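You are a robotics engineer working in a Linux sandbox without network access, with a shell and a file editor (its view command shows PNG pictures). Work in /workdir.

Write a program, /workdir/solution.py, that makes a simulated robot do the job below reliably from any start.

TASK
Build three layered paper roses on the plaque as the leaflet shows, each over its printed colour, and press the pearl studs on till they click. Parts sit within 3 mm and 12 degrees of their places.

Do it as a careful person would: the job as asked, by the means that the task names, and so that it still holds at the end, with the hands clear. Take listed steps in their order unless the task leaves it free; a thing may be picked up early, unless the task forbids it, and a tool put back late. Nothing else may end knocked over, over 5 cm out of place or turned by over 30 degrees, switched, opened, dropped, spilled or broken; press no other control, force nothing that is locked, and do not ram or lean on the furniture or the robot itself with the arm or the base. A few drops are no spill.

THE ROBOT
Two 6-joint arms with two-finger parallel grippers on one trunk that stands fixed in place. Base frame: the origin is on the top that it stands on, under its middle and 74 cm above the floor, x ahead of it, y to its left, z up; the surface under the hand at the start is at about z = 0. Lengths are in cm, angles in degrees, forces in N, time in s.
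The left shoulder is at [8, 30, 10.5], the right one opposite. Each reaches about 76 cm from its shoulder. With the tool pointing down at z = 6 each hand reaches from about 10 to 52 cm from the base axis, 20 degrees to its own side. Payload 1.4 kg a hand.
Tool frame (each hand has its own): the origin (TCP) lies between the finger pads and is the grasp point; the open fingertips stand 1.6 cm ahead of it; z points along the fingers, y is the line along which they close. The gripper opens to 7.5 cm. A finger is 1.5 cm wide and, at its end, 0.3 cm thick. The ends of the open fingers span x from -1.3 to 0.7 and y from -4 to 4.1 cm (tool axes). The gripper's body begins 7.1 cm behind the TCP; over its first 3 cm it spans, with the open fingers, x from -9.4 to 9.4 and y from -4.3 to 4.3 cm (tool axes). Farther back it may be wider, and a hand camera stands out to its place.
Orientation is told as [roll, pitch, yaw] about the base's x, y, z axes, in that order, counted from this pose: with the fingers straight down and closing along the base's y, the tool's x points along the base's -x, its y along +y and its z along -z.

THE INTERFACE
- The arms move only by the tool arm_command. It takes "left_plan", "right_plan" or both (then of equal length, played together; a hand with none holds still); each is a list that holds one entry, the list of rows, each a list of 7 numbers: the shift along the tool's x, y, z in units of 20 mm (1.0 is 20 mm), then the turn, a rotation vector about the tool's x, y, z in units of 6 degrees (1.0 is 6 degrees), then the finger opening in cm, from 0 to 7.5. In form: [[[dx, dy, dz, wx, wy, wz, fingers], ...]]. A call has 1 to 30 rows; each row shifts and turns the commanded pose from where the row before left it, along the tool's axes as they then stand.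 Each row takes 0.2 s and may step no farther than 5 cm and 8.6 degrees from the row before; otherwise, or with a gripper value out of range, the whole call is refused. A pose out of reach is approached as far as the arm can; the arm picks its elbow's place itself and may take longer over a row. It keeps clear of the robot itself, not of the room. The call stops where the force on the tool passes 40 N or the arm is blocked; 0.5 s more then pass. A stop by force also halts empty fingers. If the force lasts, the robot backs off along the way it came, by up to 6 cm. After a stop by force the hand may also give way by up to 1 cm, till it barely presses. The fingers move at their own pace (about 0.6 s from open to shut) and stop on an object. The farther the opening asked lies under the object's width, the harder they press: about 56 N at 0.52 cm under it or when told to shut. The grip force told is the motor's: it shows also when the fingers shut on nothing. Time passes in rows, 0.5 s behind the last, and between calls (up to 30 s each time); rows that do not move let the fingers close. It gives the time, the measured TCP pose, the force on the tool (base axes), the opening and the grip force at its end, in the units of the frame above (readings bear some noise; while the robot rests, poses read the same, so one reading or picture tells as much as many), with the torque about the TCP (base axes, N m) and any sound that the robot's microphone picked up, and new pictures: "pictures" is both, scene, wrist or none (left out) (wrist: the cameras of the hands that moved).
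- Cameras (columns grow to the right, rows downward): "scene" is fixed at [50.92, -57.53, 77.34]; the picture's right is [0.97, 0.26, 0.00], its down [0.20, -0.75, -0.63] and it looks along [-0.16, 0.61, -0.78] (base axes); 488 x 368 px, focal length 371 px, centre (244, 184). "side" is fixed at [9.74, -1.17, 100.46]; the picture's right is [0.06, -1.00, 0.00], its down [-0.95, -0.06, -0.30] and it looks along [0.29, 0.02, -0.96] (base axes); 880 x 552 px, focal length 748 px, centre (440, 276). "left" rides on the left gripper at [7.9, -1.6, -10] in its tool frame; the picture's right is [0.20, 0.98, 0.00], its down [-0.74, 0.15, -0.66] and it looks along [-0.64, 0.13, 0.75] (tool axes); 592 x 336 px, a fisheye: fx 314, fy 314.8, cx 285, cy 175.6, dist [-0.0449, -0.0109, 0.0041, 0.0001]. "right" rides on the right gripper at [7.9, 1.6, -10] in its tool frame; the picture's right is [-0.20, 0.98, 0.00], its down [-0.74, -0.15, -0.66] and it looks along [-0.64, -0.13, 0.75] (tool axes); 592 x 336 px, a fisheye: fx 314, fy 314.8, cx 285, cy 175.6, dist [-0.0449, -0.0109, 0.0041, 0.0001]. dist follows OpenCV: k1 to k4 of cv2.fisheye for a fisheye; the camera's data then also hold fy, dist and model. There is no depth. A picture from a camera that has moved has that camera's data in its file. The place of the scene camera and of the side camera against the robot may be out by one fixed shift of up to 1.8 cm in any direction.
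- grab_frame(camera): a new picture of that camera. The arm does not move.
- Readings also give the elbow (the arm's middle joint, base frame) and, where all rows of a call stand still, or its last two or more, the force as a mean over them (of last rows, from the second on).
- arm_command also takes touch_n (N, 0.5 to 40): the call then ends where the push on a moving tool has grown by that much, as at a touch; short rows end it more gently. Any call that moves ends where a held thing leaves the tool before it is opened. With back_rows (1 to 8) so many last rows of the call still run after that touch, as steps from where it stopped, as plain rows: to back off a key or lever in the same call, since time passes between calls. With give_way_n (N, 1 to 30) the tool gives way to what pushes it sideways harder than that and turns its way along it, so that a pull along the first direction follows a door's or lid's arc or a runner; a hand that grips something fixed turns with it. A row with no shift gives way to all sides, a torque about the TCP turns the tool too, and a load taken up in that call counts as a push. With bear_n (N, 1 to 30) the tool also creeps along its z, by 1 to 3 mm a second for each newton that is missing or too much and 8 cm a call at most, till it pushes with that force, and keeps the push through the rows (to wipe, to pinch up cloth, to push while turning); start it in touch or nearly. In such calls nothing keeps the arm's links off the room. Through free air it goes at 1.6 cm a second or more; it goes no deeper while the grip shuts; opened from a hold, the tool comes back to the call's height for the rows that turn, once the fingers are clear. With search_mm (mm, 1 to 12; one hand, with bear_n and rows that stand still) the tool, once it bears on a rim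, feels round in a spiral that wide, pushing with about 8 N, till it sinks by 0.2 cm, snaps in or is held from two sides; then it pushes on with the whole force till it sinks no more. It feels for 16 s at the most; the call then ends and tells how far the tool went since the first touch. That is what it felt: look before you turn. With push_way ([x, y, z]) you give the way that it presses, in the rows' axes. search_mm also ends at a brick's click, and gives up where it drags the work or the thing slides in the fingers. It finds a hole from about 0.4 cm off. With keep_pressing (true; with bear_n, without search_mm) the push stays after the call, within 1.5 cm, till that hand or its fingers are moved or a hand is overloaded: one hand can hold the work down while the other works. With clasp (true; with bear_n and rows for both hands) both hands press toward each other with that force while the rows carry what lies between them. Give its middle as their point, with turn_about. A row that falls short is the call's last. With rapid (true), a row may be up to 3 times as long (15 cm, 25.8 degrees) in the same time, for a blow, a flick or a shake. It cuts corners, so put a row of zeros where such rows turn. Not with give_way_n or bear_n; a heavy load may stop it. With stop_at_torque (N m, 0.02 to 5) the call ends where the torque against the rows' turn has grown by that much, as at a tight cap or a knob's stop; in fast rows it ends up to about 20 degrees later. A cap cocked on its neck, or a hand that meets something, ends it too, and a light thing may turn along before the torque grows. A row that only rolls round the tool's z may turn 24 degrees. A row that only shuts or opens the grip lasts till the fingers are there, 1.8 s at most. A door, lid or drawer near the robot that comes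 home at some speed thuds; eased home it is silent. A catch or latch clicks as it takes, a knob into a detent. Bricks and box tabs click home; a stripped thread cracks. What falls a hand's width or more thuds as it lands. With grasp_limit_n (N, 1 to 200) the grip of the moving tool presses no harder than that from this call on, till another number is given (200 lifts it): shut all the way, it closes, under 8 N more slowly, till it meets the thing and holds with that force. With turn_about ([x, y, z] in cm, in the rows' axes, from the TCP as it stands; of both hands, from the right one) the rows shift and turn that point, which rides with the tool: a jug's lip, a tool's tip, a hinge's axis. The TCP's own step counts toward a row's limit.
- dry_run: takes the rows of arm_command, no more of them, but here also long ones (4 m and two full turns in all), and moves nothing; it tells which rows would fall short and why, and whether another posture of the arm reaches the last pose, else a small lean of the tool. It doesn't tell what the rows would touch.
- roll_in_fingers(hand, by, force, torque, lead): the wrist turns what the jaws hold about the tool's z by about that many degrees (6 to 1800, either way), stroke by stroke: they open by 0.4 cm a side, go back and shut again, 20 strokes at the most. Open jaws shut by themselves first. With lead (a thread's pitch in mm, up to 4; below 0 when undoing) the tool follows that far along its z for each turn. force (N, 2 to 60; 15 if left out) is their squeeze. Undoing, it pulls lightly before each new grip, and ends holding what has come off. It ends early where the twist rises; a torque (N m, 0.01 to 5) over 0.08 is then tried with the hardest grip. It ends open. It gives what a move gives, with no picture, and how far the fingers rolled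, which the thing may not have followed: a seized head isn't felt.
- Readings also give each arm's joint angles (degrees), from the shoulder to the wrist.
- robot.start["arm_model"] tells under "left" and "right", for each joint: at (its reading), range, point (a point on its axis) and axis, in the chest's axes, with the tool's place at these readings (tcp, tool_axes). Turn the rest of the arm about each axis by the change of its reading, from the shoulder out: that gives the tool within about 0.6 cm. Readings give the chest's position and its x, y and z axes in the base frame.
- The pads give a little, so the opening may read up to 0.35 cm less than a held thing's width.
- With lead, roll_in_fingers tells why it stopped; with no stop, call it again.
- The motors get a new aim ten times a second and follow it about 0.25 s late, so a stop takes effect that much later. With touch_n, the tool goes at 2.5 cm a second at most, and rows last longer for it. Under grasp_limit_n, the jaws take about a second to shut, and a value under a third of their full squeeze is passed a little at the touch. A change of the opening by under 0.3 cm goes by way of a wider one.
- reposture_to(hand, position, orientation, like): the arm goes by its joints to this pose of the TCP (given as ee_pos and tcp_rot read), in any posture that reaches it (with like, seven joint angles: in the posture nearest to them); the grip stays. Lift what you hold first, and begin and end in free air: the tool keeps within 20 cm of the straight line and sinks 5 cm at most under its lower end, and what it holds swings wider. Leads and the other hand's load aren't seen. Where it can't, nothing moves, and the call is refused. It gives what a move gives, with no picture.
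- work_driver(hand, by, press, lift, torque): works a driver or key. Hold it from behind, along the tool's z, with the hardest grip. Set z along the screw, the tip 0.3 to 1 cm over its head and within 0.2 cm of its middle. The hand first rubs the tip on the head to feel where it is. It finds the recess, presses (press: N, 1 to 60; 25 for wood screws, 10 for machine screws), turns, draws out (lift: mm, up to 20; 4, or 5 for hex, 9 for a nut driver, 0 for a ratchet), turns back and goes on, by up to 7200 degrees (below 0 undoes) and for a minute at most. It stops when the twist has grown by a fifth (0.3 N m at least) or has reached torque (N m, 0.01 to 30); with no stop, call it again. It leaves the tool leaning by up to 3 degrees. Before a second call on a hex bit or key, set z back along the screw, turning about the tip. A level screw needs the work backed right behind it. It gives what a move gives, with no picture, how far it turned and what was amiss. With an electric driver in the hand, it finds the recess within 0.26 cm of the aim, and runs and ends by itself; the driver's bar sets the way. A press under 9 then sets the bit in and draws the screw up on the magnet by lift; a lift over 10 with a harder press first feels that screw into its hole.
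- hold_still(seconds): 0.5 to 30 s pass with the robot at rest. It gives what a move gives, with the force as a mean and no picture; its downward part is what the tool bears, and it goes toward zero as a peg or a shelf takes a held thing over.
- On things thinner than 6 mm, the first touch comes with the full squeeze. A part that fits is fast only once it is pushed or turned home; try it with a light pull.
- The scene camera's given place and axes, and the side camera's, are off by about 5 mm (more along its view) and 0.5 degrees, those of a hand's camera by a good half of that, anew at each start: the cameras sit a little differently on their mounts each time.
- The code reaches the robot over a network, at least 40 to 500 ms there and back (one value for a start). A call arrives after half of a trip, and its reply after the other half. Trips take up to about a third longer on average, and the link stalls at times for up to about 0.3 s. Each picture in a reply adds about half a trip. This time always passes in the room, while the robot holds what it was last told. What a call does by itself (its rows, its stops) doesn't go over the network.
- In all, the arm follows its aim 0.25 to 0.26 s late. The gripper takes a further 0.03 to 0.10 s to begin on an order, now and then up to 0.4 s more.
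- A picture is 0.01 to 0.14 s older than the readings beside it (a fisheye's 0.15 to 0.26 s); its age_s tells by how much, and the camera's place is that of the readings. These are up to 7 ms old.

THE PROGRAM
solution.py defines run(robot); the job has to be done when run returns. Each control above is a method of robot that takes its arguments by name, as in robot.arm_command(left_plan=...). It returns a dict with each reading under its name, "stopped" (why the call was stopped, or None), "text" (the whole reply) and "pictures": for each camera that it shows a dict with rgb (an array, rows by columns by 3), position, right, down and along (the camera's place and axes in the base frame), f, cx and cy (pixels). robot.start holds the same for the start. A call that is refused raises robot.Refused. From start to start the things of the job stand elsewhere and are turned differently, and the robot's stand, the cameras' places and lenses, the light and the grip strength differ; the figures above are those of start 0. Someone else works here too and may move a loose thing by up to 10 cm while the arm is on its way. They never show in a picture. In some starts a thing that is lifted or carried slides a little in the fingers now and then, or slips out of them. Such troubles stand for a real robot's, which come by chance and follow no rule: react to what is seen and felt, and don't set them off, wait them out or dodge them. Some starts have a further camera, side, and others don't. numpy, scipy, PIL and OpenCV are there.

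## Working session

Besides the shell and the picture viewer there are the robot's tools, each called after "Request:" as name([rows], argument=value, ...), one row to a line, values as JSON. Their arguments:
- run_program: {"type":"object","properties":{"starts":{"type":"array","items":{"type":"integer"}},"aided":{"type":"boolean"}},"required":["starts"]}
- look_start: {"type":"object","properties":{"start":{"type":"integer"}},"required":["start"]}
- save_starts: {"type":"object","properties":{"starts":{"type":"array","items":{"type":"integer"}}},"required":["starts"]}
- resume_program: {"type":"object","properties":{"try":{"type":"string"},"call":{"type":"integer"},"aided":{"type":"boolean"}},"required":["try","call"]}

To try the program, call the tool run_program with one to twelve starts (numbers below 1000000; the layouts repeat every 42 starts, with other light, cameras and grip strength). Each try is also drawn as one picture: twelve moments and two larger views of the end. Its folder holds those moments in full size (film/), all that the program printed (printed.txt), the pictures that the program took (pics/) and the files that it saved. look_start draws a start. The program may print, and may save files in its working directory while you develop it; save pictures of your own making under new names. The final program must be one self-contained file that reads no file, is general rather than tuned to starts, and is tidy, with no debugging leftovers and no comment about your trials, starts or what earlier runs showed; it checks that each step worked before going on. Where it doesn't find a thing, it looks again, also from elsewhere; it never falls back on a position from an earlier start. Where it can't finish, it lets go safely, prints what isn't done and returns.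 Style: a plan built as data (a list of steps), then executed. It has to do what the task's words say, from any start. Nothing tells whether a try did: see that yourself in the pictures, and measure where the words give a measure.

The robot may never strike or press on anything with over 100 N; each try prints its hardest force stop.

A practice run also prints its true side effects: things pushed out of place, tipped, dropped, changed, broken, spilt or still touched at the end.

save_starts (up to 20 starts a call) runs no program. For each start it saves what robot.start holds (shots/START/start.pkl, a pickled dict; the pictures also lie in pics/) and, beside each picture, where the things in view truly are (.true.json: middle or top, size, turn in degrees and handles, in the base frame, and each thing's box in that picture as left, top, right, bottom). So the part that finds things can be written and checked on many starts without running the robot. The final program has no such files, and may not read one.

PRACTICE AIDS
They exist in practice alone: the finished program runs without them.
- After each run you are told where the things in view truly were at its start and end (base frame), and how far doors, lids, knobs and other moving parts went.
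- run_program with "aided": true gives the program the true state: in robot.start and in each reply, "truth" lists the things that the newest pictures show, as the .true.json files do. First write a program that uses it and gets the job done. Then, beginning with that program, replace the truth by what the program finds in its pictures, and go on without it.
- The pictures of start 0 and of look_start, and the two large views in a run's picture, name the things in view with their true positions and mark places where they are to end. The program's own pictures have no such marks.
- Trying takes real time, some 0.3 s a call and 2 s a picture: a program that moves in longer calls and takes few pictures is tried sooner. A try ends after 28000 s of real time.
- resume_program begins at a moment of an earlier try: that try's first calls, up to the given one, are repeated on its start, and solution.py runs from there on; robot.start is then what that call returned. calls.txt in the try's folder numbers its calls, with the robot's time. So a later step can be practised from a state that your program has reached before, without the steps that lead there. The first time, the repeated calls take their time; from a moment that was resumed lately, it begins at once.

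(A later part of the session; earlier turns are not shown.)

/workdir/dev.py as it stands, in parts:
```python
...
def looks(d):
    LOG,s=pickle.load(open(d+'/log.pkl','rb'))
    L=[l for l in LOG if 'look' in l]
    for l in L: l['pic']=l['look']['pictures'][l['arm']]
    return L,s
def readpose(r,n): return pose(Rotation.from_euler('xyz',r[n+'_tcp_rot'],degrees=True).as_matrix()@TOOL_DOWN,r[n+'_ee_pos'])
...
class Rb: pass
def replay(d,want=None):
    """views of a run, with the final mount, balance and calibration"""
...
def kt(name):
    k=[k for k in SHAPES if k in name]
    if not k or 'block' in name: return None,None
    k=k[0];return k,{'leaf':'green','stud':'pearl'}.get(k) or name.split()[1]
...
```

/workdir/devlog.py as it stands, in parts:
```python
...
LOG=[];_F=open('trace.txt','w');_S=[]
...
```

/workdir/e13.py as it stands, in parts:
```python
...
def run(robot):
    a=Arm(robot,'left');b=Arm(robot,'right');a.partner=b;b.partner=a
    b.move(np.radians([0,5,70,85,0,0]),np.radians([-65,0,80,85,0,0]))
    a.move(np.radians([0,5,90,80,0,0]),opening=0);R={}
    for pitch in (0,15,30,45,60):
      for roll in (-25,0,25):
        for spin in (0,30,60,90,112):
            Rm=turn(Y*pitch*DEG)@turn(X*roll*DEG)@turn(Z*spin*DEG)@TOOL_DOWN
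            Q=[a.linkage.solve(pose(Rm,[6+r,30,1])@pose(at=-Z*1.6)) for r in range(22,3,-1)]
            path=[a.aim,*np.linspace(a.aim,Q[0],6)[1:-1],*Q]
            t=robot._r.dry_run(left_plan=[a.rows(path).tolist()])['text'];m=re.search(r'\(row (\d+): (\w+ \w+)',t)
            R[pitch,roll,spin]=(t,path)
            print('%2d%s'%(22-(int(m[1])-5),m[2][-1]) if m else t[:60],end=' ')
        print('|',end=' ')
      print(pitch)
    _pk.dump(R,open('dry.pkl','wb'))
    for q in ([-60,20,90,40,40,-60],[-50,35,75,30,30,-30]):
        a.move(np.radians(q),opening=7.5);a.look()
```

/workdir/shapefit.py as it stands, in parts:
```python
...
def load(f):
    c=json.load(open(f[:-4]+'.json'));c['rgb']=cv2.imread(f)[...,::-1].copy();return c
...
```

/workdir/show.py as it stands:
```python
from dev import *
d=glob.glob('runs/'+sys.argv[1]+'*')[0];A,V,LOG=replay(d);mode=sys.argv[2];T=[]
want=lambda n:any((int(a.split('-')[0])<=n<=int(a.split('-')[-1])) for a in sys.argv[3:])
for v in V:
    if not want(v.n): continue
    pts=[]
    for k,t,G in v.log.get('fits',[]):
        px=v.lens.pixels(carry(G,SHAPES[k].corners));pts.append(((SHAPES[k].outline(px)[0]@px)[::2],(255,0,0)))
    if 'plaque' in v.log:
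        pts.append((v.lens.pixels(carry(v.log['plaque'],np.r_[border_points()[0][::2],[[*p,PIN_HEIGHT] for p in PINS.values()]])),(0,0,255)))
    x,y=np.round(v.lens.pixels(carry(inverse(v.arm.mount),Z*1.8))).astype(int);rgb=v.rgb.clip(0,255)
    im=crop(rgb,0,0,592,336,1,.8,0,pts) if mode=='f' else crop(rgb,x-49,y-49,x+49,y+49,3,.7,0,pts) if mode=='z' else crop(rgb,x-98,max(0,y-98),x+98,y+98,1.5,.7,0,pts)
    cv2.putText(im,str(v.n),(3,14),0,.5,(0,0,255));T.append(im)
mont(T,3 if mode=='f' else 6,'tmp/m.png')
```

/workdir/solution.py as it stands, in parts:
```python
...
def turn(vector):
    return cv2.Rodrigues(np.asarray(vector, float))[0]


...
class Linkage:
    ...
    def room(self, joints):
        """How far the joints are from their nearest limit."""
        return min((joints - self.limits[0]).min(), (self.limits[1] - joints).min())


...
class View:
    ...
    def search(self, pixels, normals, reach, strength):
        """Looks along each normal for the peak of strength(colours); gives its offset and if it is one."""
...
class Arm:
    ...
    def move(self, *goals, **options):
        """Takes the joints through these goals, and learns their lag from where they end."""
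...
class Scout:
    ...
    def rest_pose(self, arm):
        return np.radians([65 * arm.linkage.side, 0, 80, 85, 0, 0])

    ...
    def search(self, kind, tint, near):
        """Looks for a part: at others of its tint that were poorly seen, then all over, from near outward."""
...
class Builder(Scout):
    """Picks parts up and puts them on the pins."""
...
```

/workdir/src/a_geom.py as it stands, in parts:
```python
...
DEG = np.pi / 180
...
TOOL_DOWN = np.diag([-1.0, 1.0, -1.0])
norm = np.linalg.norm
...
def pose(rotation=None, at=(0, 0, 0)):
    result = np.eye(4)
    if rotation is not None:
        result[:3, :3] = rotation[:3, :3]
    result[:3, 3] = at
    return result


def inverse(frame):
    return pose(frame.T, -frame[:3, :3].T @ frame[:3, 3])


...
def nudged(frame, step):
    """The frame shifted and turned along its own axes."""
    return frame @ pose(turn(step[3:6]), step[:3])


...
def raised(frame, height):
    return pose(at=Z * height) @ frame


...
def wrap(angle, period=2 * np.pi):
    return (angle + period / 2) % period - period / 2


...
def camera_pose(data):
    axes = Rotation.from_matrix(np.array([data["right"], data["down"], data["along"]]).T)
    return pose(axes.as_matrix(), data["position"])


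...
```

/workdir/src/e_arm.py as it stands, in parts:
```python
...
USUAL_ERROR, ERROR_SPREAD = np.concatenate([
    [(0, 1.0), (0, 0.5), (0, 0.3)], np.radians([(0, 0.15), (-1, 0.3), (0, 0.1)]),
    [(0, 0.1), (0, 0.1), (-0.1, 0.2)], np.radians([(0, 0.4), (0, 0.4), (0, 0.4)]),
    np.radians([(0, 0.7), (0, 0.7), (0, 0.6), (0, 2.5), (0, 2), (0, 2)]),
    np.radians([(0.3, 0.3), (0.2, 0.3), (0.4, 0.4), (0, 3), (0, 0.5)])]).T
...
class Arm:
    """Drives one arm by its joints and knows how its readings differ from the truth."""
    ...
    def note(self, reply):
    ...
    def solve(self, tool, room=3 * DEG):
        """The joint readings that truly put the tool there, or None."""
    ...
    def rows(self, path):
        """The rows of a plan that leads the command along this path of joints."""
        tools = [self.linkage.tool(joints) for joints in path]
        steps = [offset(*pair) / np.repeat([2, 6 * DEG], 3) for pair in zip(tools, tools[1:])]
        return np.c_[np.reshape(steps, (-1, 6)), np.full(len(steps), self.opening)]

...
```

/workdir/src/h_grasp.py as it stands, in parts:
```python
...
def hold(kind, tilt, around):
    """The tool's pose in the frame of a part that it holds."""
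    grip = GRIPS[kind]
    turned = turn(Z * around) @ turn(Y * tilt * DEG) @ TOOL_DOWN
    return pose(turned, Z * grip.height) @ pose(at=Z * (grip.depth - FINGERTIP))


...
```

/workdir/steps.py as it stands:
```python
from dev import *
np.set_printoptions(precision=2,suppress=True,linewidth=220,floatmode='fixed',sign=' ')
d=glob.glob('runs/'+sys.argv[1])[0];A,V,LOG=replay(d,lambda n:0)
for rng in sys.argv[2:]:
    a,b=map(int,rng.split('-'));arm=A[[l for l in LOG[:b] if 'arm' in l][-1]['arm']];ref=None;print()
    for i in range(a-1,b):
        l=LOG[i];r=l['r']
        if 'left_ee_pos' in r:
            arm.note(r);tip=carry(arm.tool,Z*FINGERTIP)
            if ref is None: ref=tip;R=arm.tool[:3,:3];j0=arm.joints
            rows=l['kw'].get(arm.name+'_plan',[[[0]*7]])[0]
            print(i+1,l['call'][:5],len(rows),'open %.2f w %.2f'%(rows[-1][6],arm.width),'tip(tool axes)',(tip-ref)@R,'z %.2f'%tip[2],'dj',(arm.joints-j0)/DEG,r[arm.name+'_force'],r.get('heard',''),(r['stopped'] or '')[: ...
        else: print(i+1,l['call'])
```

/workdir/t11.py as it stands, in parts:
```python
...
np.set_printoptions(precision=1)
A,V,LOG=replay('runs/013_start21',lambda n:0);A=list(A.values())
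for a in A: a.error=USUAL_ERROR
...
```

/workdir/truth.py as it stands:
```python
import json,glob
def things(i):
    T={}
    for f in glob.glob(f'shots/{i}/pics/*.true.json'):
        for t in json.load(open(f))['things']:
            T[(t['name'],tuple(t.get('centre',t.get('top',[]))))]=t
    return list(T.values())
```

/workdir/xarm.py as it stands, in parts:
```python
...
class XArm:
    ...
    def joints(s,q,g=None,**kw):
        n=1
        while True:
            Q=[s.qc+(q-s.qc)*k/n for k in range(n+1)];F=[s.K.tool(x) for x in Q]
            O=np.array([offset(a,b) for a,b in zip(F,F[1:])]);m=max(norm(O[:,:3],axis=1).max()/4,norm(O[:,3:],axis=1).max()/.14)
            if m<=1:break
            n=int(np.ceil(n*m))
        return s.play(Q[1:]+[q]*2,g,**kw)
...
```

```bash
cd /workdir && cat > dy.py <<'E'
from dev import *
d=glob.glob('runs/'+sys.argv[1])[0];LOG,s=pickle.load(open(d+'/log.pkl','rb'))
col=sys.argv[2]
for n in sys.argv[3:]:
    print(n,[(x['name'][:3],x['centre'],x['yaw'],x['tilt']) for x in LOG[int(n)-1]['r']['truth'] if col in x['name']])
E
python dy.py 020_start6 pink 475 479 480 481 482 483 484 733 734 737 738 739 740 742;python dy.py 020_start6 yellow 785 790;python dy.py 019_start21 yellow 520 525 601 606 642 648; python dy.py 020_start1 pink 348 354; python dy.py 020_start15 pink 470 475; python dy.py 020_start3 yellow 591 596; rm tmp/m.png; python show.py 020_start6 m 479 484 733 742 785 790
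```

```text
475 [('lar', [34.3, 12.8, 2.9], 162.0, 0), ('med', [34.3, 12.8, 3.3], -90.0, 0), ('sma', [34.3, 12.8, 4.8], -126.0, 4)]
479 [('lar', [34.3, 12.8, 2.9], 162.0, 0), ('med', [34.3, 12.8, 3.3], -90.0, 0), ('sma', [34.4, 12.7, 4.1], -126.0, 7)]
480 [('lar', [34.3, 12.8, 2.9], 162.0, 0), ('med', [34.3, 12.8, 3.3], -90.0, 0), ('sma', [34.4, 12.7, 4.1], -126.0, 7)]
481 [('lar', [34.3, 12.8, 2.9], 139.0, 0), ('med', [34.4, 12.8, 3.3], -86.0, 0), ('sma', [34.3, 12.7, 3.6], -130.0, 0)]
482 [('lar', [34.3, 12.8, 2.9], 139.0, 0), ('med', [34.4, 12.8, 3.3], -86.0, 0), ('sma', [34.3, 12.8, 3.6], -130.0, 0)]
483 [('lar', [34.3, 12.8, 2.9], 139.0, 0), ('med', [34.4, 12.8, 3.3], -86.0, 0), ('sma', [34.3, 12.8, 3.6], -130.0, 0)]
484 [('lar', [34.3, 12.8, 2.9], 139.0, 0), ('med', [34.4, 12.8, 3.3], -86.0, 0), ('sma', [34.3, 12.8, 3.6], -130.0, 0)]
733 [('lar', [34.3, 12.8, 2.9], 139.0, 0), ('med', [34.4, 12.8, 3.3], -86.0, 0), ('sma', [34.3, 12.7, 3.6], -130.0, 0)]
734 [('lar', [34.3, 12.8, 2.9], 139.0, 0), ('med', [34.4, 12.8, 3.3], -86.0, 0), ('sma', [34.3, 12.8, 3.6], -130.0, 0)]
737 [('lar', [34.3, 12.8, 2.9], 139.0, 0), ('med', [34.4, 12.8, 3.3], -86.0, 0), ('sma', [34.3, 12.8, 3.6], -130.0, 0)]
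738 [('lar', [34.3, 12.8, 2.9], 139.0, 0), ('med', [34.4, 12.8, 3.3], -86.0, 0), ('sma', [34.3, 12.8, 3.6], -130.0, 0)]
739 [('lar', [34.4, 12.7, 2.9], 109.0, 0), ('med', [34.4, 12.7, 3.3], -116.0, 0), ('sma', [34.4, 12.7, 3.7], -161.0, 3)]
740 [('lar', [34.4, 12.7, 2.9], 109.0, 0), ('med', [34.4, 12.7, 3.3], -116.0, 0), ('sma', [34.4, 12.7, 3.7], -161.0, 3)]
742 [('lar', [34.4, 12.7, 2.9], 109.0, 0), ('med', [34.4, 12.7, 3.3], -116.0, 0), ('sma', [34.4, 12.7, 3.7], -161.0, 3)]
785 [('lar', [36.6, 5.0, 2.9], 19.0, 0), ('med', [36.6, 5.0, 3.3], 55.0, 0), ('sma', [36.6, 5.0, 3.6], 19.0, 0)]
790 [('lar', [36.6, 5.0, 2.9], 55.0, 0), ('med', [36.6, 5.0, 3.3], 98.0, 0), ('sma', [36.6, 5.0, 3.6], 75.0, 0)]
520 [('lar', [17.8, 5.2, 2.9], 58.0, 0), ('med', [17.8, 5.2, 3.3], 166.0, 1), ('sma', [17.9, 5.2, 4.1], 58.0, 9)]
525 [('lar', [17.9, 5.2, 2.9], 57.0, 0), ('med', [17.9, 5.2, 3.3], 150.0, 0), ('sma', [17.9, 5.2, 3.6], 14.0, 0)]
601 [('lar', [17.9, 5.2, 2.9], 57.0, 0), ('med', [17.9, 5.2, 3.3], 150.0, 0), ('sma', [17.9, 5.2, 3.6], 15.0, 0)]
606 [('lar', [17.9, 5.2, 2.9], 59.0, 0), ('med', [17.9, 5.1, 3.3], 146.0, 0), ('sma', [17.9, 5.1, 3.6], 11.0, 0)]
642 [('lar', [17.9, 5.2, 2.9], 59.0, 0), ('med', [17.9, 5.1, 3.3], 146.0, 0), ('sma', [17.9, 5.1, 3.6], 11.0, 0)]
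648 [('lar', [17.9, 5.1, 2.9], 59.0, 0), ('med', [17.9, 5.1, 3.3], 153.0, 0), ('sma', [17.9, 5.1, 3.6], 18.0, 0)]
348 [('lar', [13.4, 4.5, 2.9], -149.0, 0), ('med', [13.4, 4.5, 3.3], -41.0, 0), ('sma', [13.4, 4.4, 4.1], 66.0, 2)]
354 [('lar', [13.4, 4.5, 2.9], -150.0, 0), ('med', [13.4, 4.5, 3.3], -42.0, 0), ('sma', [13.4, 4.5, 3.6], 53.0, 0)]
470 [('lar', [35.4, -1.7, 2.9], -54.0, 0), ('med', [35.4, -1.7, 3.3], 126.0, 1), ('sma', [35.4, -1.7, 3.9], 90.0, 0)]
475 [('lar', [35.4, -1.7, 2.9], -53.0, 0), ('med', [35.4, -1.7, 3.3], 131.0, 0), ('sma', [35.5, -1.7, 3.6], 85.0, 2)]
591 [('lar', [38.5, -5.0, 2.9], -127.0, 0), ('med', [38.5, -5.0, 3.3], -20.0, 0), ('sma', [38.5, -4.9, 3.9], -56.0, 5)]
596 [('lar', [38.5, -4.8, 2.9], -128.0, 0), ('med', [38.5, -4.8, 3.3], -18.0, 0), ('sma', [38.5, -4.9, 3.6], -61.0, 1)]
```

View /workdir/tmp/m.png

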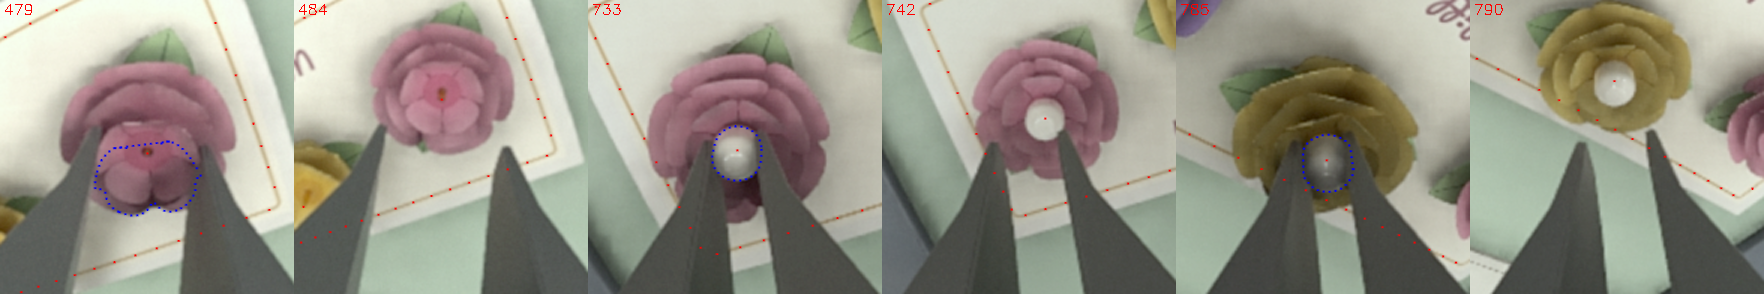

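```bash
cd /workdir && grep -B6 -A3 "left the tool" runs/020_start20/trace.txt | grep -v "arm_command\|dry_run" | cut -c1-170; echo; grep -B6 -A3 "left the tool" runs/020_start36/trace.txt | grep -v "arm_command\|dry_run"| cut -c1-170; echo; sed -n '/MOUNT leaf purple/,/MOUNT large yellow/p' runs/020_start36/trace.txt | grep -v dry_run | cut -c1-200; python dy.py 020_start1 "small pink" 349 350 351 352 353; for s in 9 33 1 3 15; do head -1 runs/020_start$s/trace.txt | cut -c1-450; grep -B2 "no hand" runs/020_start$s/trace.txt | head -3 | cut -c1-220; done
```

```text
#460   choose right cost 1.8 tilt -10 spin 21 direct 1 [ 53.33 -40.04   0.01] lean 2
#469     held [ 0.23 -0.01  2.30] lean 2 z -0.05 0.97 3.04
#471     held [ 0.32 -0.01  2.22] lean 4 z 6.03 1.0 3.04
#474     held [ 0.32 -0.01  2.22] lean 0 z 6.14 0.96 3.04
#474   !! track_plaque the plaque isn't where it was
#477   refound [30.55 -9.41] -90
#480   !! move the right arm stopped: stopped in row 12 (right hand): the held thing left the tool; the commanded pose is now the measured one
#482   !! watch_load it slipped out of the fingers
#482   search small pink [ 19.70 -62.24   0.00]
#644   !! search it isn't to be found
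--
#677     held [-0.29 -0.02  1.91] lean 3 z 5.06 0.38 2.94
#677       tip [ 0.34  0.38 -0.94] sd [ 0.03  0.01  0.02] true [ 0.23 -0.54  1.20] [7.8, -10.3, 2.2]
#681     held [-0.29 -0.02  1.91] lean 3 z 4.93 0.4 2.94
#681       tip [-0.11  0.19 -0.89] sd [ 0.04  0.01  0.02] true [ 0.30 -0.10  1.20] [-2.2, 2.7, -2.9]
#689     held [-0.29 -0.02  1.91] lean 3 z 5.06 0.44 2.94
#689       tip [-0.10  0.06 -0.98] sd [ 0.04  0.01  0.02] true [ 0.22 -0.04  1.30] [2.0, -2.3, 0.1]
#694   !! move the left arm stopped: stopped in row 4 (left hand): the held thing left the tool; the commanded pose is now the measured one
#697   !! watch_load it slipped out of the fingers
#697   search small yellow [15.99 -2.20  0.00]
#885   !! search it isn't to be found

#382     held [ 0.38  0.03  2.20] lean 1 z 4.09 0.46 4.27
#382       tip [-0.02 -0.05 -0.13] sd [ 0.01  0.01  0.01] true [ 0.10  0.12  0.35] [-3.9, -2.8, 1.0]
#386       reposture_to ['stops so far: 2, the hardest at 40 N']
#386   !! move the right arm stopped: stopped in row 3 (right hand): the held thing left the tool; the commanded pose is now the measured one
#389   !! watch_load it slipped out of the fingers

#149 MOUNT leaf purple
#149   search leaf green [ 29.82   5.91   1.60]
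#162   choose left cost 5.1 tilt -20 spin -2 direct 0 [58.89 33.49 -0.00] lean 0
#165   search leaf green [58.89 33.49 -0.00]
#169   choose left cost 6.7 tilt -20 spin -2 direct 0 [ 59.39  33.57   0.00] lean 0
#173   choose left cost 6.2 tilt -20 spin -0 direct 0 [ 59.81  33.38   0.14] lean 1
#175   !! pick_up it isn't under the hand
#178   choose left cost 4.6 tilt -20 spin -0 direct 0 [ 59.81  33.38   0.14] lean 1
#182   choose left cost 4.8 tilt -20 spin -1 direct 0 [ 60.16  33.33   0.53] lean 2
#184   !! pick_up it isn't under the hand
#187   choose left cost 4.6 tilt -20 spin -1 direct 0 [ 60.16  33.33   0.53] lean 2
#191   choose left cost 4.9 tilt -20 spin -0 direct 0 [ 59.85  33.51   0.20] lean 1
#193   !! pick_up it isn't under the hand
#196   choose left cost 4.6 tilt -20 spin -0 direct 0 [ 59.85  33.51   0.20] lean 1
#200   choose left cost 5.0 tilt -20 spin -0 direct 0 [ 59.94  33.66   0.25] lean 1
#202   !! pick_up it isn't under the hand
#205   choose left cost 4.6 tilt -20 spin -0 direct 0 [ 59.94  33.66   0.25] lean 1
#209   choose left cost 5.0 tilt -20 spin -0 direct 0 [ 60.81  33.65   0.75] lean 3
#211   !! pick_up it isn't under the hand
#214   choose left cost 4.8 tilt -20 spin -0 direct 0 [ 60.81  33.65   0.75] lean 3
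#218   choose left cost 5.2 tilt -20 spin -0 direct 0 [ 59.53  33.54   0.00] lean 0
#231     held [ 0.32  0.00  1.82] lean 7 z -0.09 0.6 1.44
#233     held [ 0.32  0.00  1.82] lean 3 z 7.25 0.88 1.44
#236     held [ 0.37  0.03  1.82] lean 6 z 6.54 1.0 1.39
#242   set down [  4.00  58.00   0.00]
#243   choose left cost 0.2 tilt 0 spin -14 direct 1 [  4.00  58.00   0.00] lean 0
#247   choose left cost 0.4 tilt 0 spin -14 direct 1 [ 4.00 57.36 -0.06] lean 1
#253     held [ 0.01  0.00  1.67] lean 6 z -0.13 0.93 1.42
#255     held [ 0.01  0.00  1.67] lean 6 z 6.89 0.95 1.44
#258     held [ 0.01  0.00  1.67] lean 0 z 7.18 0.96 1.42
#258       tip [-0.04  2.81 -3.21] sd [ 0.02  0.03  0.06] true [ 2.80 -0.49  3.25] [-8.5, 8.6, -3.8]
#259       arm_command ['stops so far: 1, the hardest at 40 N', 'stopped in row 4 (left hand): the force on the tool passed its limit at 40 N (the readings are from after the stop); the commanded pose
#260       reposture_to ['stops so far: 1, the hardest at 40 N']
#260   !! move the left arm stopped: stopped in row 4 (left hand): the force on the tool passed its limit at 40 N (the readings are from after the stop); the commanded pose is now the measured one
#261       arm_command ['stops so far: 1, the hardest at 40 N']
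#263       arm_command ['stops so far: 1, the hardest at 40 N']
#264     held [ 0.05  0.03  1.67] lean 5 z 6.81 0.99 1.42
#265       arm_command ['stops so far: 1, the hardest at 40 N']
#266       arm_command ['stops so far: 1, the hardest at 40 N']
#267       arm_command ['stops so far: 1, the hardest at 40 N']
#268       arm_command ['stops so far: 1, the hardest at 40 N']
#269       arm_command ['stops so far: 1, the hardest at 40 N']
#270       arm_command ['stops so far: 1, the hardest at 40 N']
#270   set down [ 10.00  56.00   0.00]
#270   !! mount it didn't get on its pin
#270 MOUNT large pink
#272   choose left cost 4.4 tilt 10 spin -39 direct 1 [ 15.98  29.26   0.40] lean 0
#274       arm_command ['stops so far: 2, the hardest at 40 N', "stopped in row 19 (left hand): the arm was blocked (arm near the robot's body); the commanded pose is now the measured one"]
#275       reposture_to ['stops so far: 2, the hardest at 40 N']
#275   !! move the left arm stopped: stopped in row 19 (left hand): the arm was blocked (arm near the robot's body); the commanded pose is now the measured one
#293   !! choose no hand can take it
#293 MOUNT large yellow
349 [('sma', [13.4, 4.5, 4.1], 66.0, 2)]
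350 [('sma', [13.3, 4.4, 3.8], 55.0, 15)]
351 [('sma', [13.3, 4.5, 3.9], 52.0, 10)]
352 [('sma', [13.4, 4.5, 3.6], 53.0, 0)]
353 [('sma', [13.4, 4.5, 3.6], 53.0, 0)]
#56 plaque [ 31.35  15.40] -114 foot 54.5 trays 2 st-pe(8,39)0.05 la-pi(38,44)0.15 la-pu(44,53)0.13 st-pe(9,22)0.05 st-pe(9,24)0.04 st-pe(4,22)0.06 la-ye(60,45)0.13 st-pe(7,-21)0.04 st-pe(55,-5)0.04 st-pe(3,-35)0.04 sm-pu(47,-26)0.11 me-pu(36,-27)0.13 sm-pi(42,-7)0.14 me-ye(13,-16)0.13 st-pe(32,-9)0.15 st-pe(31,-15)0.14 le-gr(50,22)0.15 st-pe(23,-17)0.14 le-gr(41,35)0.15 me-pi(10,-6)0.12 le-gr(14,35)0.14 st-pe(9,37)0.04 sm-ye(50,5)0.13
#56 MOUNT leaf pink
#59   choose left cost 0.3 tilt 0 spin -30 direct 1 [ 40.72  35.02   0.40] lean 0
#62   !! choose no hand can take it
#56 plaque [ 24.70   5.23] 121 foot 54.0 trays 2 la-ye(52,41)0.13 st-pe(8,33)0.08 la-pu(45,28)0.15 le-gr(63,32)0.12 st-pe(-6,6)0.06 st-pe(8,-22)0.05 st-pe(3,-34)0.04 me-ye(33,-38)0.14 st-pe(60,-27)0.07 st-pe(35,-30)0.13 me-ye(38,-56)0.04 me-pu(57,-21)0.12 st-pe(8,-38)0.04 sm-pi(26,-21)0.14 st-pe(42,-12)0.15 st-pe(8,37)0.07 me-pi(46,4)0.14 la-pi(46,14)0.14 sm-ye(18,-20)0.15 le-gr(26,27)0.13 le-gr(27,34)0.11 sm-pu(14,-13)0.17
#56 plaque [ 24.70   5.23] 121 foot 54.0 trays 2 la-ye(52,41)0.13 st-pe(8,33)0.08 la-pu(45,28)0.15 le-gr(63,32)0.12 st-pe(-6,6)0.06 st-pe(8,-22)0.05 st-pe(3,-34)0.04 me-ye(33,-38)0.14 st-pe(60,-27)0.07 st-pe(35,-30)0.13 
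#56 MOUNT leaf pink
#56   !! choose no hand can take it
#56 plaque [19.49 -0.35] -41 foot 49.5 trays 2 le-gr(34,39)0.11 la-pi(33,30)0.15 st-pe(8,34)0.03 la-ye(53,32)0.14 st-pe(6,21)0.04 st-pe(24,-12)0.05 st-pe(28,-42)0.09 sm-pu(42,-40)0.12 sm-ye(40,-28)0.14 st-pe(40,1)0.10 le-gr(15,31)0.13 st-pe(43,-5)0.11 me-ye(31,-23)0.14 la-pu(12,21)0.14 me-pu(37,-4)0.16 le-gr(40,28)0.11 me-pi(21,-18)0.16 sm-pi(12,-19)0.18
#136 MOUNT leaf purple
#137       dry_run ["left hand would fall short: row 11, 12, 13, 14, 15 (row 11: the arm would meet the robot's body; short by 0.6 cm and 0.0 degrees; no clear posture reaches the last pose from here; it does with the to
#137   !! choose no hand can take it
#56 plaque [36.03 -4.50] -91 foot 53.0 trays 2 la-ye(38,28)0.15 le-gr(58,31)0.12 st-pe(30,-16)0.08 st-pe(8,21)0.06 me-pi(35,-45)0.13 me-ye(22,-41)0.14 st-pe(8,-22)0.05 st-pe(64,-31)0.09 sm-pi(29,-34)0.14 la-pi(32,14)0.13 le-gr(19,31)0.12 sm-ye(48,-25)0.13 sm-pu(48,-8)0.16 st-pe(28,-24)0.20 st-pe(26,-16)0.13 le-gr(49,16)0.13 me-pu(18,-8)0.19 la-pu(15,3)0.13
#639   =>  None (array([-0.03, -0.06, -0.00]), 0, -2)
#639 MOUNT stud pink
#639   !! choose no hand can take it
#56 plaque [35.52 -9.50] -90 foot 54.0 trays 2 st-pe(-5,32)0.04 st-pe(31,64)0.08 st-pe(9,39)0.03 st-pe(6,39)0.03 la-pi(37,21)0.14 st-pe(8,21)0.06 st-pe(27,-52)0.11 st-pe(8,-23)0.05 me-pi(50,-50)0.12 sm-ye(36,-38)0.14 la-ye(29,-71)0.03 st-pe(56,-39)0.09 st-pe(40,2)0.04 le-gr(9,-1)0.15 le-gr(24,21)0.14 la-pu(21,-5)0.17 st-pe(26,-31)0.13 le-gr(48,-4)0.18 sm-pi(23,-19)0.16 me-ye(16,-13)0.14 la-ye(48,19)0.10 me-pu(39,-28)0.16 sm-pu(47,-16)0.15
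#171   !! move the right arm stopped: out of reach
#174       dry_run ["right hand would fall short: row 15 (row 15: the arm would meet the robot's body; short by 0.5 cm and 0.0 degrees; no clear posture reaches the last pose from here; it does with the tool turned by [-
#174   !! choose no hand can take it
```

```bash
cd /workdir && python steps.py 020_start36 256-263 272-276 | cut -c1-220; python - <<'E'
from dev import *
LOG,s=pickle.load(open('runs/020_start36/log.pkl','rb'))
for n in (257,259,274): r=LOG[n-1]['r'];print(n,r['left_ee_pos'],r['left_tcp_rot'],r['left_joint angles'],r['left_elbow'])
print(s['arm_model']['left']['range'])
E
rm tmp/m.png; python show.py 020_start36 f 173 175 182 184 258 264
```

```text
256 dry_run
257 arm_c 28 open 0.00 w 1.42 tip(tool axes) [ 0.00  0.00  0.00] z 7.25 dj [ 0.00  0.00  0.00  0.00  0.00  0.00] [-8.5, 8.6, -3.8]  
258 grab_frame
259 arm_c 4 open 0.00 w 1.42 tip(tool axes) [ 3.40 -0.33  2.76] z 4.21 dj [ 2.02 -4.77 15.23 -7.80  0.17 -1.07] [-5.2, 4.2, -2.5]  stopped in row 4 (left hand): the force on the tool passed i
260 repos 1 open 0.00 w 1.42 tip(tool axes) [ 3.40 -0.33  2.76] z 4.21 dj [ 2.02 -4.77 15.23 -7.80  0.17 -1.07] [-0.8, 1.4, -0.5]  
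261 arm_c 6 open 0.00 w 1.42 tip(tool axes) [ 3.33 -0.21  0.37] z 6.60 dj [ 2.17 -4.60  9.53 -1.92  0.18 -1.12] [-4.4, 4.1, -3.9]  
262 dry_run
263 arm_c 24 open 0.00 w 1.42 tip(tool axes) [ 59.81 -18.16  -5.36] z 6.88 dj [123.56 -40.13  57.02 -15.79   5.01  32.09] [2.6, 5.2, 1.7]  

272 dry_run
273 dry_run
274 arm_c 22 open 7.20 w 7.20 tip(tool axes) [ 0.00  0.00  0.00] z 7.31 dj [ 0.00  0.00  0.00  0.00  0.00  0.00] [-2.3, -0.5, -1.4]  stopped in row 19 (left hand): the arm was blocked (arm near
275 repos 1 open 0.00 w 7.20 tip(tool axes) [ 0.04 -0.02 -0.00] z 7.31 dj [-0.06 -0.04  0.03  0.09  0.06 -0.04] [-0.4, -0.3, 0.0]  
276 dry_run
257 [36.61, 0.13, 8.88] [0.9, -3.1, -80.6] [47.2, 43.3, 0.0, 52.7, 80.9, 89.0, -33.4] [19.69, 15.29, 29.7]
259 [35.94, 3.11, 5.87] [-0.4, -0.8, -79.6] [45.2, 38.5, 0.0, 67.9, 73.1, 89.3, -34.4] [19.0, 16.9, 31.19]
274 [17.15, 31.18, 9.01] [-0.6, 9.4, -48.6] [14.1, -21.2, 0.0, 132.0, 77.3, 94.8, -34.1] [-1.31, 31.81, 35.11]
[[-148.0, 173.0], [-88.0, 118.0], [0.0, 0.0], [2.0, 175.0], [-88.0, 88.0], [2.0, 178.0], [-118.0, 118.0]]
```

View /workdir/tmp/m.png

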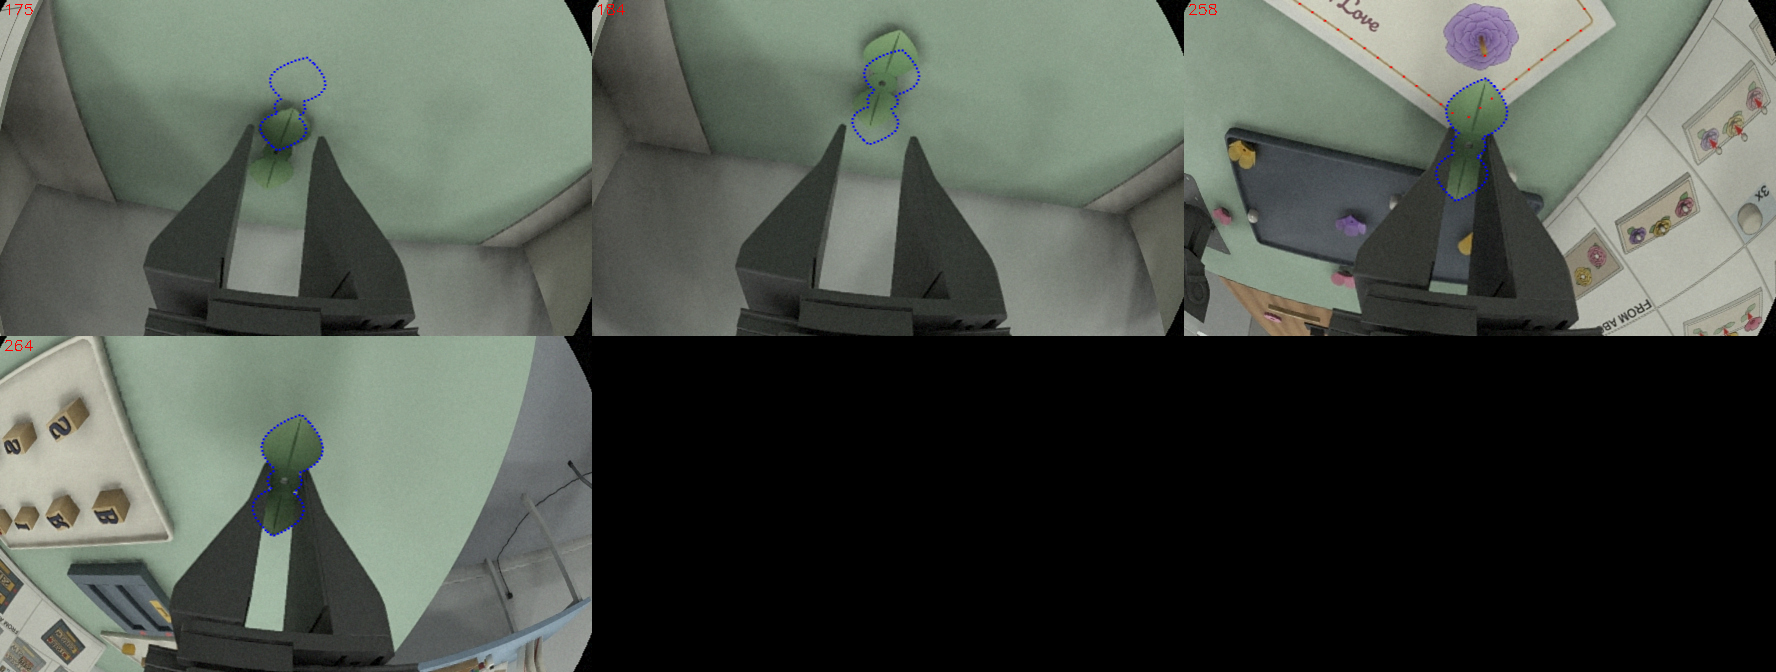

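```bash
cd /workdir && python - <<'E'
from dev import *
np.set_printoptions(precision=2)
A,V,LOG=replay('runs/020_start36',lambda n:165<n<232)
for n in list(range(171,186))+list(range(216,232)):
    l=LOG[n-1];r=l['r']
    if 'left_ee_pos' in r: print(n,l['call'],len(l['kw'].get('left_plan',[[]])[0]),r['clock'],r['left_ee_pos'],r['left_tcp_rot'],r['left_joint angles'],r['left_force'])
    elif 'pictures' in r and r['pictures']:
        p=r['pictures']['left'];v=[v for v in V if v.n==n][0];T=camera_pose(p)@inverse(inverse(readpose(pickle.load(open('shots/36/start.pkl','rb')),'left'))@camera_pose(pickle.load(open('shots/36/start.pkl','rb'))['pictures']['left']))
        print(n,'   pic tool',T[:3,3],Rotation.from_matrix(T[:3,:3]@TOOL_DOWN).as_euler('xyz',True),list(r.keys())[:6],[x['centre'] for x in r['truth'] if 'leaf pair' in x['name']])
E
```

```text
171 arm_command 17 237.7 [59.08, 33.25, 8.97] [0.0, -21.7, 1.0] [-3.6, 60.4, 0.0, 21.5, 76.4, 89.0, -2.5] [1.7, 0.2, 3.1]
172    pic tool [59.05 33.29  8.94] [  0.04 -21.7    0.96] ['stopped', 'text', 'taken', 'truth', 'pictures'] [[30.2, 7.2, 2.0], [58.7, 33.2, 0.4], [22.1, 8.5, 2.0]]
174 arm_command 5 239.6 [58.78, 33.12, 3.84] [0.3, -19.1, 3.2] [-3.3, 57.0, 0.0, 39.6, 64.3, 90.3, -0.1] [-14.0, -0.5, -3.0]
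175    pic tool [58.79 33.14  3.81] [  0.38 -19.08   3.19] ['stopped', 'text', 'taken', 'truth', 'pictures'] [[30.2, 7.2, 2.0], [58.7, 33.2, 0.4], [22.1, 8.5, 2.0]]
176 arm_command 4 242.5 [57.84, 33.09, 2.83] [0.2, -17.1, 3.3] [-3.3, 56.1, 0.0, 43.4, 63.3, 90.2, -0.1] [-2.9, 0.2, -1.3]
177 arm_command 6 244.2 [57.57, 33.04, 5.93] [0.4, -15.4, 3.2] [-3.3, 63.1, 0.0, 22.5, 79.0, 90.4, 0.0] [9.8, 0.8, 0.8]
180 arm_command 4 245.8 [58.14, 33.09, 6.25] [0.4, -18.0, 2.6] [-3.2, 58.9, 0.0, 30.4, 72.8, 90.3, -0.6] [-0.4, -0.5, -3.7]
181    pic tool [58.14 33.08  6.24] [  0.46 -17.97   2.61] ['stopped', 'text', 'taken', 'truth', 'pictures'] [[30.2, 7.2, 2.0], [58.7, 33.2, 0.4], [22.1, 8.5, 2.0]]
183 arm_command 4 247.5 [59.18, 32.99, 4.38] [0.0, -19.8, 2.6] [-3.2, 57.7, 0.0, 37.2, 65.2, 89.8, -0.6] [-1.9, -0.1, 1.7]
184    pic tool [59.19 32.99  4.34] [  0.08 -19.87   2.51] ['stopped', 'text', 'taken', 'truth', 'pictures'] [[30.2, 7.2, 2.0], [58.7, 33.2, 0.4], [22.1, 8.5, 2.0]]
185 arm_command 4 249.2 [59.31, 33.0, 4.36] [0.1, -20.2, 2.5] [-3.2, 57.6, 0.0, 37.6, 64.7, 89.8, -0.7] [0.7, 1.5, 3.1]
216 arm_command 4 274.6 [59.13, 33.29, 6.95] [-0.3, -21.0, 3.2] [-3.6, 57.7, 0.0, 31.6, 69.8, 89.5, -0.4] [-5.9, -1.0, -3.8]
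217    pic tool [59.27 33.31  7.13] [ -0.29 -21.45   3.21] ['stopped', 'text', 'taken', 'truth', 'pictures'] [[30.2, 7.2, 2.0], [58.7, 33.2, 0.4], [22.1, 8.5, 2.0]]
219 arm_command 5 276.4 [57.91, 33.07, 1.61] [0.0, -15.7, 3.0] [-3.4, 58.8, 0.0, 41.0, 64.5, 89.9, -0.4] [-7.2, 0.5, -0.6]
220    pic tool [57.92 33.07  1.58] [  0.07 -15.69   2.95] ['stopped', 'text', 'taken', 'truth', 'pictures'] [[30.2, 7.2, 2.0], [58.7, 33.2, 0.4], [22.1, 8.5, 2.0]]
221 arm_command 4 277.9 [58.3, 33.05, 1.75] [0.1, -16.7, 2.9] [-3.3, 58.6, 0.0, 41.1, 63.6, 90.0, -0.4] [1.8, 1.5, -2.8]
222    pic tool [58.29 33.07  1.7 ] [  0.1  -16.71   2.93] ['stopped', 'text', 'taken', 'truth', 'pictures'] [[30.2, 7.2, 2.0], [58.7, 33.2, 0.4], [22.1, 8.5, 2.0]]
223 arm_command 3 279.1 [58.71, 33.08, 1.7] [0.2, -17.5, 2.9] [-3.3, 58.9, 0.0, 40.8, 62.8, 90.1, -0.4] [-8.0, 0.2, 1.0]
224 arm_command 3 280.3 [58.9, 33.12, 1.71] [0.3, -17.9, 2.9] [-3.3, 58.9, 0.0, 40.7, 62.4, 90.2, -0.4] [-8.8, 0.7, 0.4]
225 arm_command 3 281.4 [58.63, 33.06, 1.38] [0.2, -17.4, 3.0] [-3.3, 58.7, 0.0, 41.9, 62.0, 90.1, -0.3] [0.8, 1.1, 5.6]
226 arm_command 3 282.6 [58.71, 33.11, 1.4] [0.3, -17.4, 3.0] [-3.3, 58.9, 0.0, 41.4, 62.3, 90.2, -0.3] [-9.1, -0.3, 3.5]
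227 arm_command 3 283.8 [58.66, 33.07, 1.39] [0.1, -17.4, 2.9] [-3.3, 58.7, 0.0, 41.9, 62.0, 90.0, -0.3] [0.4, 1.1, 6.0]
228 arm_command 3 284.9 [58.71, 33.08, 1.39] [0.1, -17.4, 2.9] [-3.3, 59.0, 0.0, 41.3, 62.3, 90.0, -0.3] [-9.7, -0.9, 4.2]
229 arm_command 3 286.1 [58.66, 33.1, 1.38] [0.1, -17.4, 2.9] [-3.3, 58.7, 0.0, 41.8, 62.0, 90.0, -0.4] [-2.1, -0.2, 6.1]
230 arm_command 8 289.2 [58.8, 32.82, 1.35] [-0.3, -17.7, 3.0] [-3.2, 58.7, 0.0, 41.9, 61.7, 89.6, -0.1] [-0.1, 0.2, 5.1]
231    pic tool [58.79 32.82  1.33] [ -0.32 -17.72   2.98] ['stopped', 'text', 'taken', 'truth', 'pictures'] [[30.2, 7.2, 2.0], [58.8, 32.9, 0.5], [22.1, 8.5, 2.0]]
```

```bash
cd /workdir && cat > t20.py <<'E'
from dev import *
R=[]
for d in glob.glob('runs/020_*')+glob.glob('runs/019_*'):
    LOG,s=pickle.load(open(d+'/log.pkl','rb'));rb=Rb();rb.start=s;A={n:Arm(rb,n) for n in ('left','right')}
    prev={n:A[n].joints for n in A}
    for i,l in enumerate(LOG[:-1]):
        if l['call']!='arm_command': continue
        n='left' if 'left_plan' in l['kw'] else 'right';a=A[n];a.note(l['r']);rows=np.array(l['kw'][n+'_plan'][0]);mv=rows[abs(rows[:,:6]).max(1)>0]
        if LOG[i+1]['call']=='grab_frame' and len(mv) and n in LOG[i+1]['r']['pictures']:
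            st=mv[-1,:6]*np.repeat([2,6*DEG],3);T=a.read@inverse(nudged(np.eye(4),st));j=a.linkage.solve(T)
            if j is None: continue
            G=camera_pose(LOG[i+1]['r']['pictures'][n])@inverse(a.mount)
            R.append([*abs(a.joints-j)/DEG,norm(G[:3,3]-a.read[:3,3]),a.joints[2]/DEG,len(mv)])
R=np.array(R);np.set_printoptions(precision=2)
for lo,hi in ((0,1),(1,2),(2,3),(3,4),(4,6),(6,9),(9,40)):
    m=(R[:,1:3].max(1)>=lo)&(R[:,1:3].max(1)<hi);print(lo,hi,m.sum(),np.percentile(R[m,6],[50,90,99,100]))
print(R[np.argsort(-R[:,6])[:14]])
E
python t20.py
```

```text
0 1 566 [0.06 0.2  0.31 0.33]
1 2 236 [0.06 0.18 0.26 0.28]
2 3 123 [0.05 0.18 0.25 0.25]
3 4 173 [0.05 0.16 0.25 0.29]
4 6 204 [0.06 0.17 0.25 0.27]
6 9 81 [0.06 0.17 0.21 0.22]
9 40 25 [0.07 0.14 0.51 0.6 ]
[[  0.03   7.38  10.     1.14   0.03   0.05   0.6   21.13  15.  ]
 [  2.56   0.36   0.71   0.06   2.03   4.99   0.33  69.21  18.  ]
 [  1.29   0.73   0.37   0.33   1.16   6.33   0.33 114.21  26.  ]
 [  5.62   0.17   0.31   0.07   0.04   0.11   0.32  70.09   5.  ]
 [  2.53   0.34   0.71   0.08   2.1    5.05   0.32  70.52  18.  ]
 [  5.78   0.11   0.     0.05   0.12   0.03   0.31  70.12   5.  ]
 [  5.54   0.11   0.12   0.28   0.11   0.14   0.31  69.85   5.  ]
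 [  2.56   0.37   0.7    0.08   2.05   4.99   0.31  70.29  18.  ]
 [  5.77   0.1    0.1    0.02   0.17   0.04   0.31  68.33   5.  ]
 [  5.56   0.13   0.24   0.07   0.04   0.21   0.3   70.77   5.  ]
 [  5.64   0.23   0.46   0.25   0.16   0.04   0.29  69.44   5.  ]
 [  0.03   0.92   3.57   3.6    0.07   0.02   0.29  60.97   2.  ]
 [  2.5    0.32   0.69   0.05   2.03   5.06   0.28  69.34  18.  ]
 [  0.     0.     0.     0.72   0.     0.01   0.28  50.84   1.  ]]
```

```bash
cd /workdir && cat > t21.py <<'E'
from dev import *
from truth import things
near=[];mast=[];far=[];tl=[]
for i in range(40):
    for t in things(i):
        k,c=kt(t['name'])
        if not k: continue
        p=np.array(t['centre'][:2]);b=np.array([6,30*np.sign(p[1])]);r=norm(p-b);s='%d%s(%.0f,%.0f)'%(i,k[:2],*p)
        if k=='leaf': s+='y%d'%wrap(t['yaw']-np.arctan2(*(p-b)[::-1])/DEG,180)
        if r<15: near.append((r,s))
        if norm(p)<12: mast.append((norm(p),s))
        if r>53: far.append((r,s))
        if t['tilt']>14: tl.append((t['tilt'],s))
for L in (near,mast,far,tl): print(len(L),' '.join('%s:%.0f'%(s,r) for r,s in sorted(L)))
A,V,LOG=replay('runs/013_start21',lambda n:0);a=A['left'];a.error=USUAL_ERROR
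for tilt in (10,0,-10,-20,-28,-36,-42):
    print(tilt,[max(r for r in np.arange(30,75,.5) if a.solve(raised(pose(None,[6+r,30,0])@hold('leaf',tilt,0),h)) is not None) for h in (.8,4,7)])
for tilt in (0,10,22,30,36):
    print(tilt,[min(r for r in np.arange(2,75,.5) if a.solve(raised(pose(None,[6+r,30,0])@hold('leaf',tilt,0),h)) is not None) for h in (.8,4)])
E
python t21.py
```

```text
39 36sm(13,-26):8 9le(14,35)y53:9 1le(15,31)y-62:9 36la(16,29):10 35le(13,37)y62:10 26sm(16,-27):10 16me(13,-22):11 13st(16,-32):11 21me(13,-22):11 1la(12,21):11 10me(14,-38):11 22st(13,-21):11 4le(15,-23)y-65:12 6le(18,32)y-73:12 5la(17,25):12 10sm(15,-22):12 13sm(13,-20):12 28sm(11,-41):12 37la(18,33):12 17la(18,32):12 1sm(12,-19):12 13sm(9,-42):13 21la(18,25):13 14sm(11,-42):13 16la(18,35):13 7sm(17,-22):14 3le(20,31)y-59:14 4sm(18,-36):14 39la(14,41):14 38me(18,-22):14 29la(20,26):14 10st(6,-16):15 7sm(20,-31):15 31la(10,16):15 17le(15,18)y-66:15 36la(19,38):15 8sm(20,-34):15 26le(18,22)y-78:15 36st(19,-23):15
8 6sm(9,-1):9 15le(9,-1)y48:9 8me(9,-5):10 31me(8,-7):10 23me(10,-2):11 12me(6,-9):11 9me(10,-6):12 18me(12,1):12
27 3le(59,30)y54:53 13st(58,-42):53 12me(57,-14):54 34st(54,-54):54 27la(60,36):54 32me(51,-61):54 17la(61,34):55 33st(61,-27):55 32me(56,-54):55 32la(58,11):55 5sm(61,-39):56 25sm(58,-50):56 18st(59,-11):56 24la(62,25):56 9la(60,45):56 8me(62,-21):56 28sm(61,-41):56 38la(62,25):57 16me(63,-29):57 12le(59,52)y87:57 33le(63,32)y5:57 35la(56,58):58 19me(58,-4):58 35st(58,-4):59 30st(64,-24):59 3st(65,-31):59 19la(62,57):62
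1 30st(54,-27):151
10 [np.float64(39.5), np.float64(37.0), np.float64(33.5)]
0 [np.float64(45.5), np.float64(43.5), np.float64(41.0)]
-10 [np.float64(50.5), np.float64(49.5), np.float64(47.5)]
-20 [np.float64(55.5), np.float64(54.0), np.float64(53.0)]
-28 [np.float64(59.0), np.float64(58.0), np.float64(56.5)]
-36 [np.float64(62.5), np.float64(61.5), np.float64(60.5)]
-42 [np.float64(65.5), np.float64(64.5), np.float64(63.5)]
0 [np.float64(2.0), np.float64(2.0)]
10 [np.float64(2.0), np.float64(2.0)]
22 [np.float64(2.0), np.float64(2.0)]
30 [np.float64(2.0), np.float64(2.0)]
36 [np.float64(2.0), np.float64(2.0)]
```

```bash
cd /workdir && cat > e20.py <<'E'

import re,pickle
def run(robot):
    rng=np.random.default_rng(0);b=Builder(robot);out=[]
    for arm in b.arms: arm.move(np.radians([0, 5, 70, 85, 0, 0]), b.rest_pose(arm))
    arm=b.arms[0];arm.move(np.radians([-20, 5, 80, 80, 0, 0]));L=arm.linkage
    while len(out)<600:
        mast=len(out)%2;post=np.zeros(2) if mast else L.base
        be=rng.uniform(-70,70)*DEG if mast else rng.uniform(-100,80)*DEG;d=np.array([np.cos(be),np.sin(be)])
        z=rng.choice([1.5,2.5,4,9]);bear=np.arctan2(*(post+d*11-L.base)[::-1])
        R=turn(Z*(bear+rng.uniform(-112,112)*DEG))@turn(Y*rng.uniform(-30,38)*DEG)@turn(X*rng.uniform(-10,10)*DEG)@TOOL_DOWN
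        rs=np.r_[24,22,20,np.arange(18.5,4.6,-.6)];J=[L.solve(pose(R,[*(post+d*r),z])) for r in rs]
        n=next((i for i,j in enumerate(J) if j is None or L.room(j)<DEG),len(J))
        if n<14: continue
        arm.opening=rng.choice([3,7.2]);path=[arm.aim,*np.linspace(arm.aim,J[0],4)[1:-1],*J[:n]]
        t=robot.dry_run(left_plan=[arm.rows(path).tolist()])['text'];m=re.search(r'\(row (\d+): (.*?); short by ([\d.]+)',t)
        out.append((mast,arm.opening,rs[:n],J[:n],m and (int(m[1])-3,m[2],float(m[3]))))
    pickle.dump(out,open('bound.pkl','wb'))
E
cat src/*.py e20.py > solution.py
```

```text
(no output)
```

Request:
run_program(starts=[0], aided=true)

```text
start 0: the program ran to its end; ended at 194 s after 603 calls; force stops 0; side effects: none; picture: runs/021_start0/film.png
truly, at the start (base frame, cm): rose plaque middle [37.6, 10.8, 2.0], turned -14.0 degrees; paper leaf pair middle [28.2, 27.6, 0.8], turned 4.0 degrees; large pink petal layer middle [37.7, 39.2, 1.2], turned -80.0 degrees; medium pink petal layer middle [49.9, -27.3, 1.2], turned -95.0 degrees; small pink petal layer middle [43.6, -2.5, 0.6], turned 124.0 degrees; paper leaf pair middle [37.5, 28.3, 0.8], turned 4.0 degrees; large yellow petal layer middle [46.0, 35.0, 1.2], turned 167.0 degrees; medium yellow petal layer middle [40.7, -22.7, 1.2], turned -125.0 degrees; small yellow petal layer middle [50.2, -4.2, 0.6], turned 95.0 degrees; paper leaf pair middle [46.9, 28.9, 0.8], turned 4.0 degrees; large purple petal layer middle [20.2, 35.1, 1.0], turned 148.0 degrees; medium purple petal layer middle [14.8, -0.6, 0.8], turned -128.0 degrees; small purple petal layer middle [57.9, -23.3, 0.6], turned 126.0 degrees; pearl stud middle [17.2, 11.0, 0.7], turned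 103.0 degrees; pearl stud middle [40.4, -33.4, 0.7], turned 51.0 degrees; pearl stud middle [44.3, -34.3, 0.7], turned 125.0 degrees
truly, at the end (base frame, cm): rose plaque middle [37.6, 10.8, 2.0], turned -14.0 degrees; paper leaf pair middle [28.2, 27.6, 0.8], turned 4.0 degrees; large pink petal layer middle [37.7, 39.2, 1.2], turned -80.0 degrees; medium pink petal layer middle [49.9, -27.3, 1.2], turned -95.0 degrees; small pink petal layer middle [43.6, -2.5, 0.6], turned 124.0 degrees; paper leaf pair middle [37.5, 28.3, 0.8], turned 4.0 degrees; large yellow petal layer middle [46.0, 35.0, 1.2], turned 167.0 degrees; medium yellow petal layer middle [40.7, -22.7, 1.2], turned -125.0 degrees; small yellow petal layer middle [50.2, -4.2, 0.6], turned 95.0 degrees; paper leaf pair middle [46.9, 28.9, 0.8], turned 4.0 degrees; large purple petal layer middle [20.2, 35.1, 1.0], turned 148.0 degrees; medium purple petal layer middle [14.8, -0.6, 0.8], turned -128.0 degrees; small purple petal layer middle [57.9, -23.3, 0.6], turned 126.0 degrees; pearl stud middle [17.2, 11.0, 0.7], turned 103.0 degrees; pearl stud middle [40.4, -33.4, 0.7], turned 51.0 degrees; pearl stud middle [44.3, -34.3, 0.7], turned 125.0 degrees
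```

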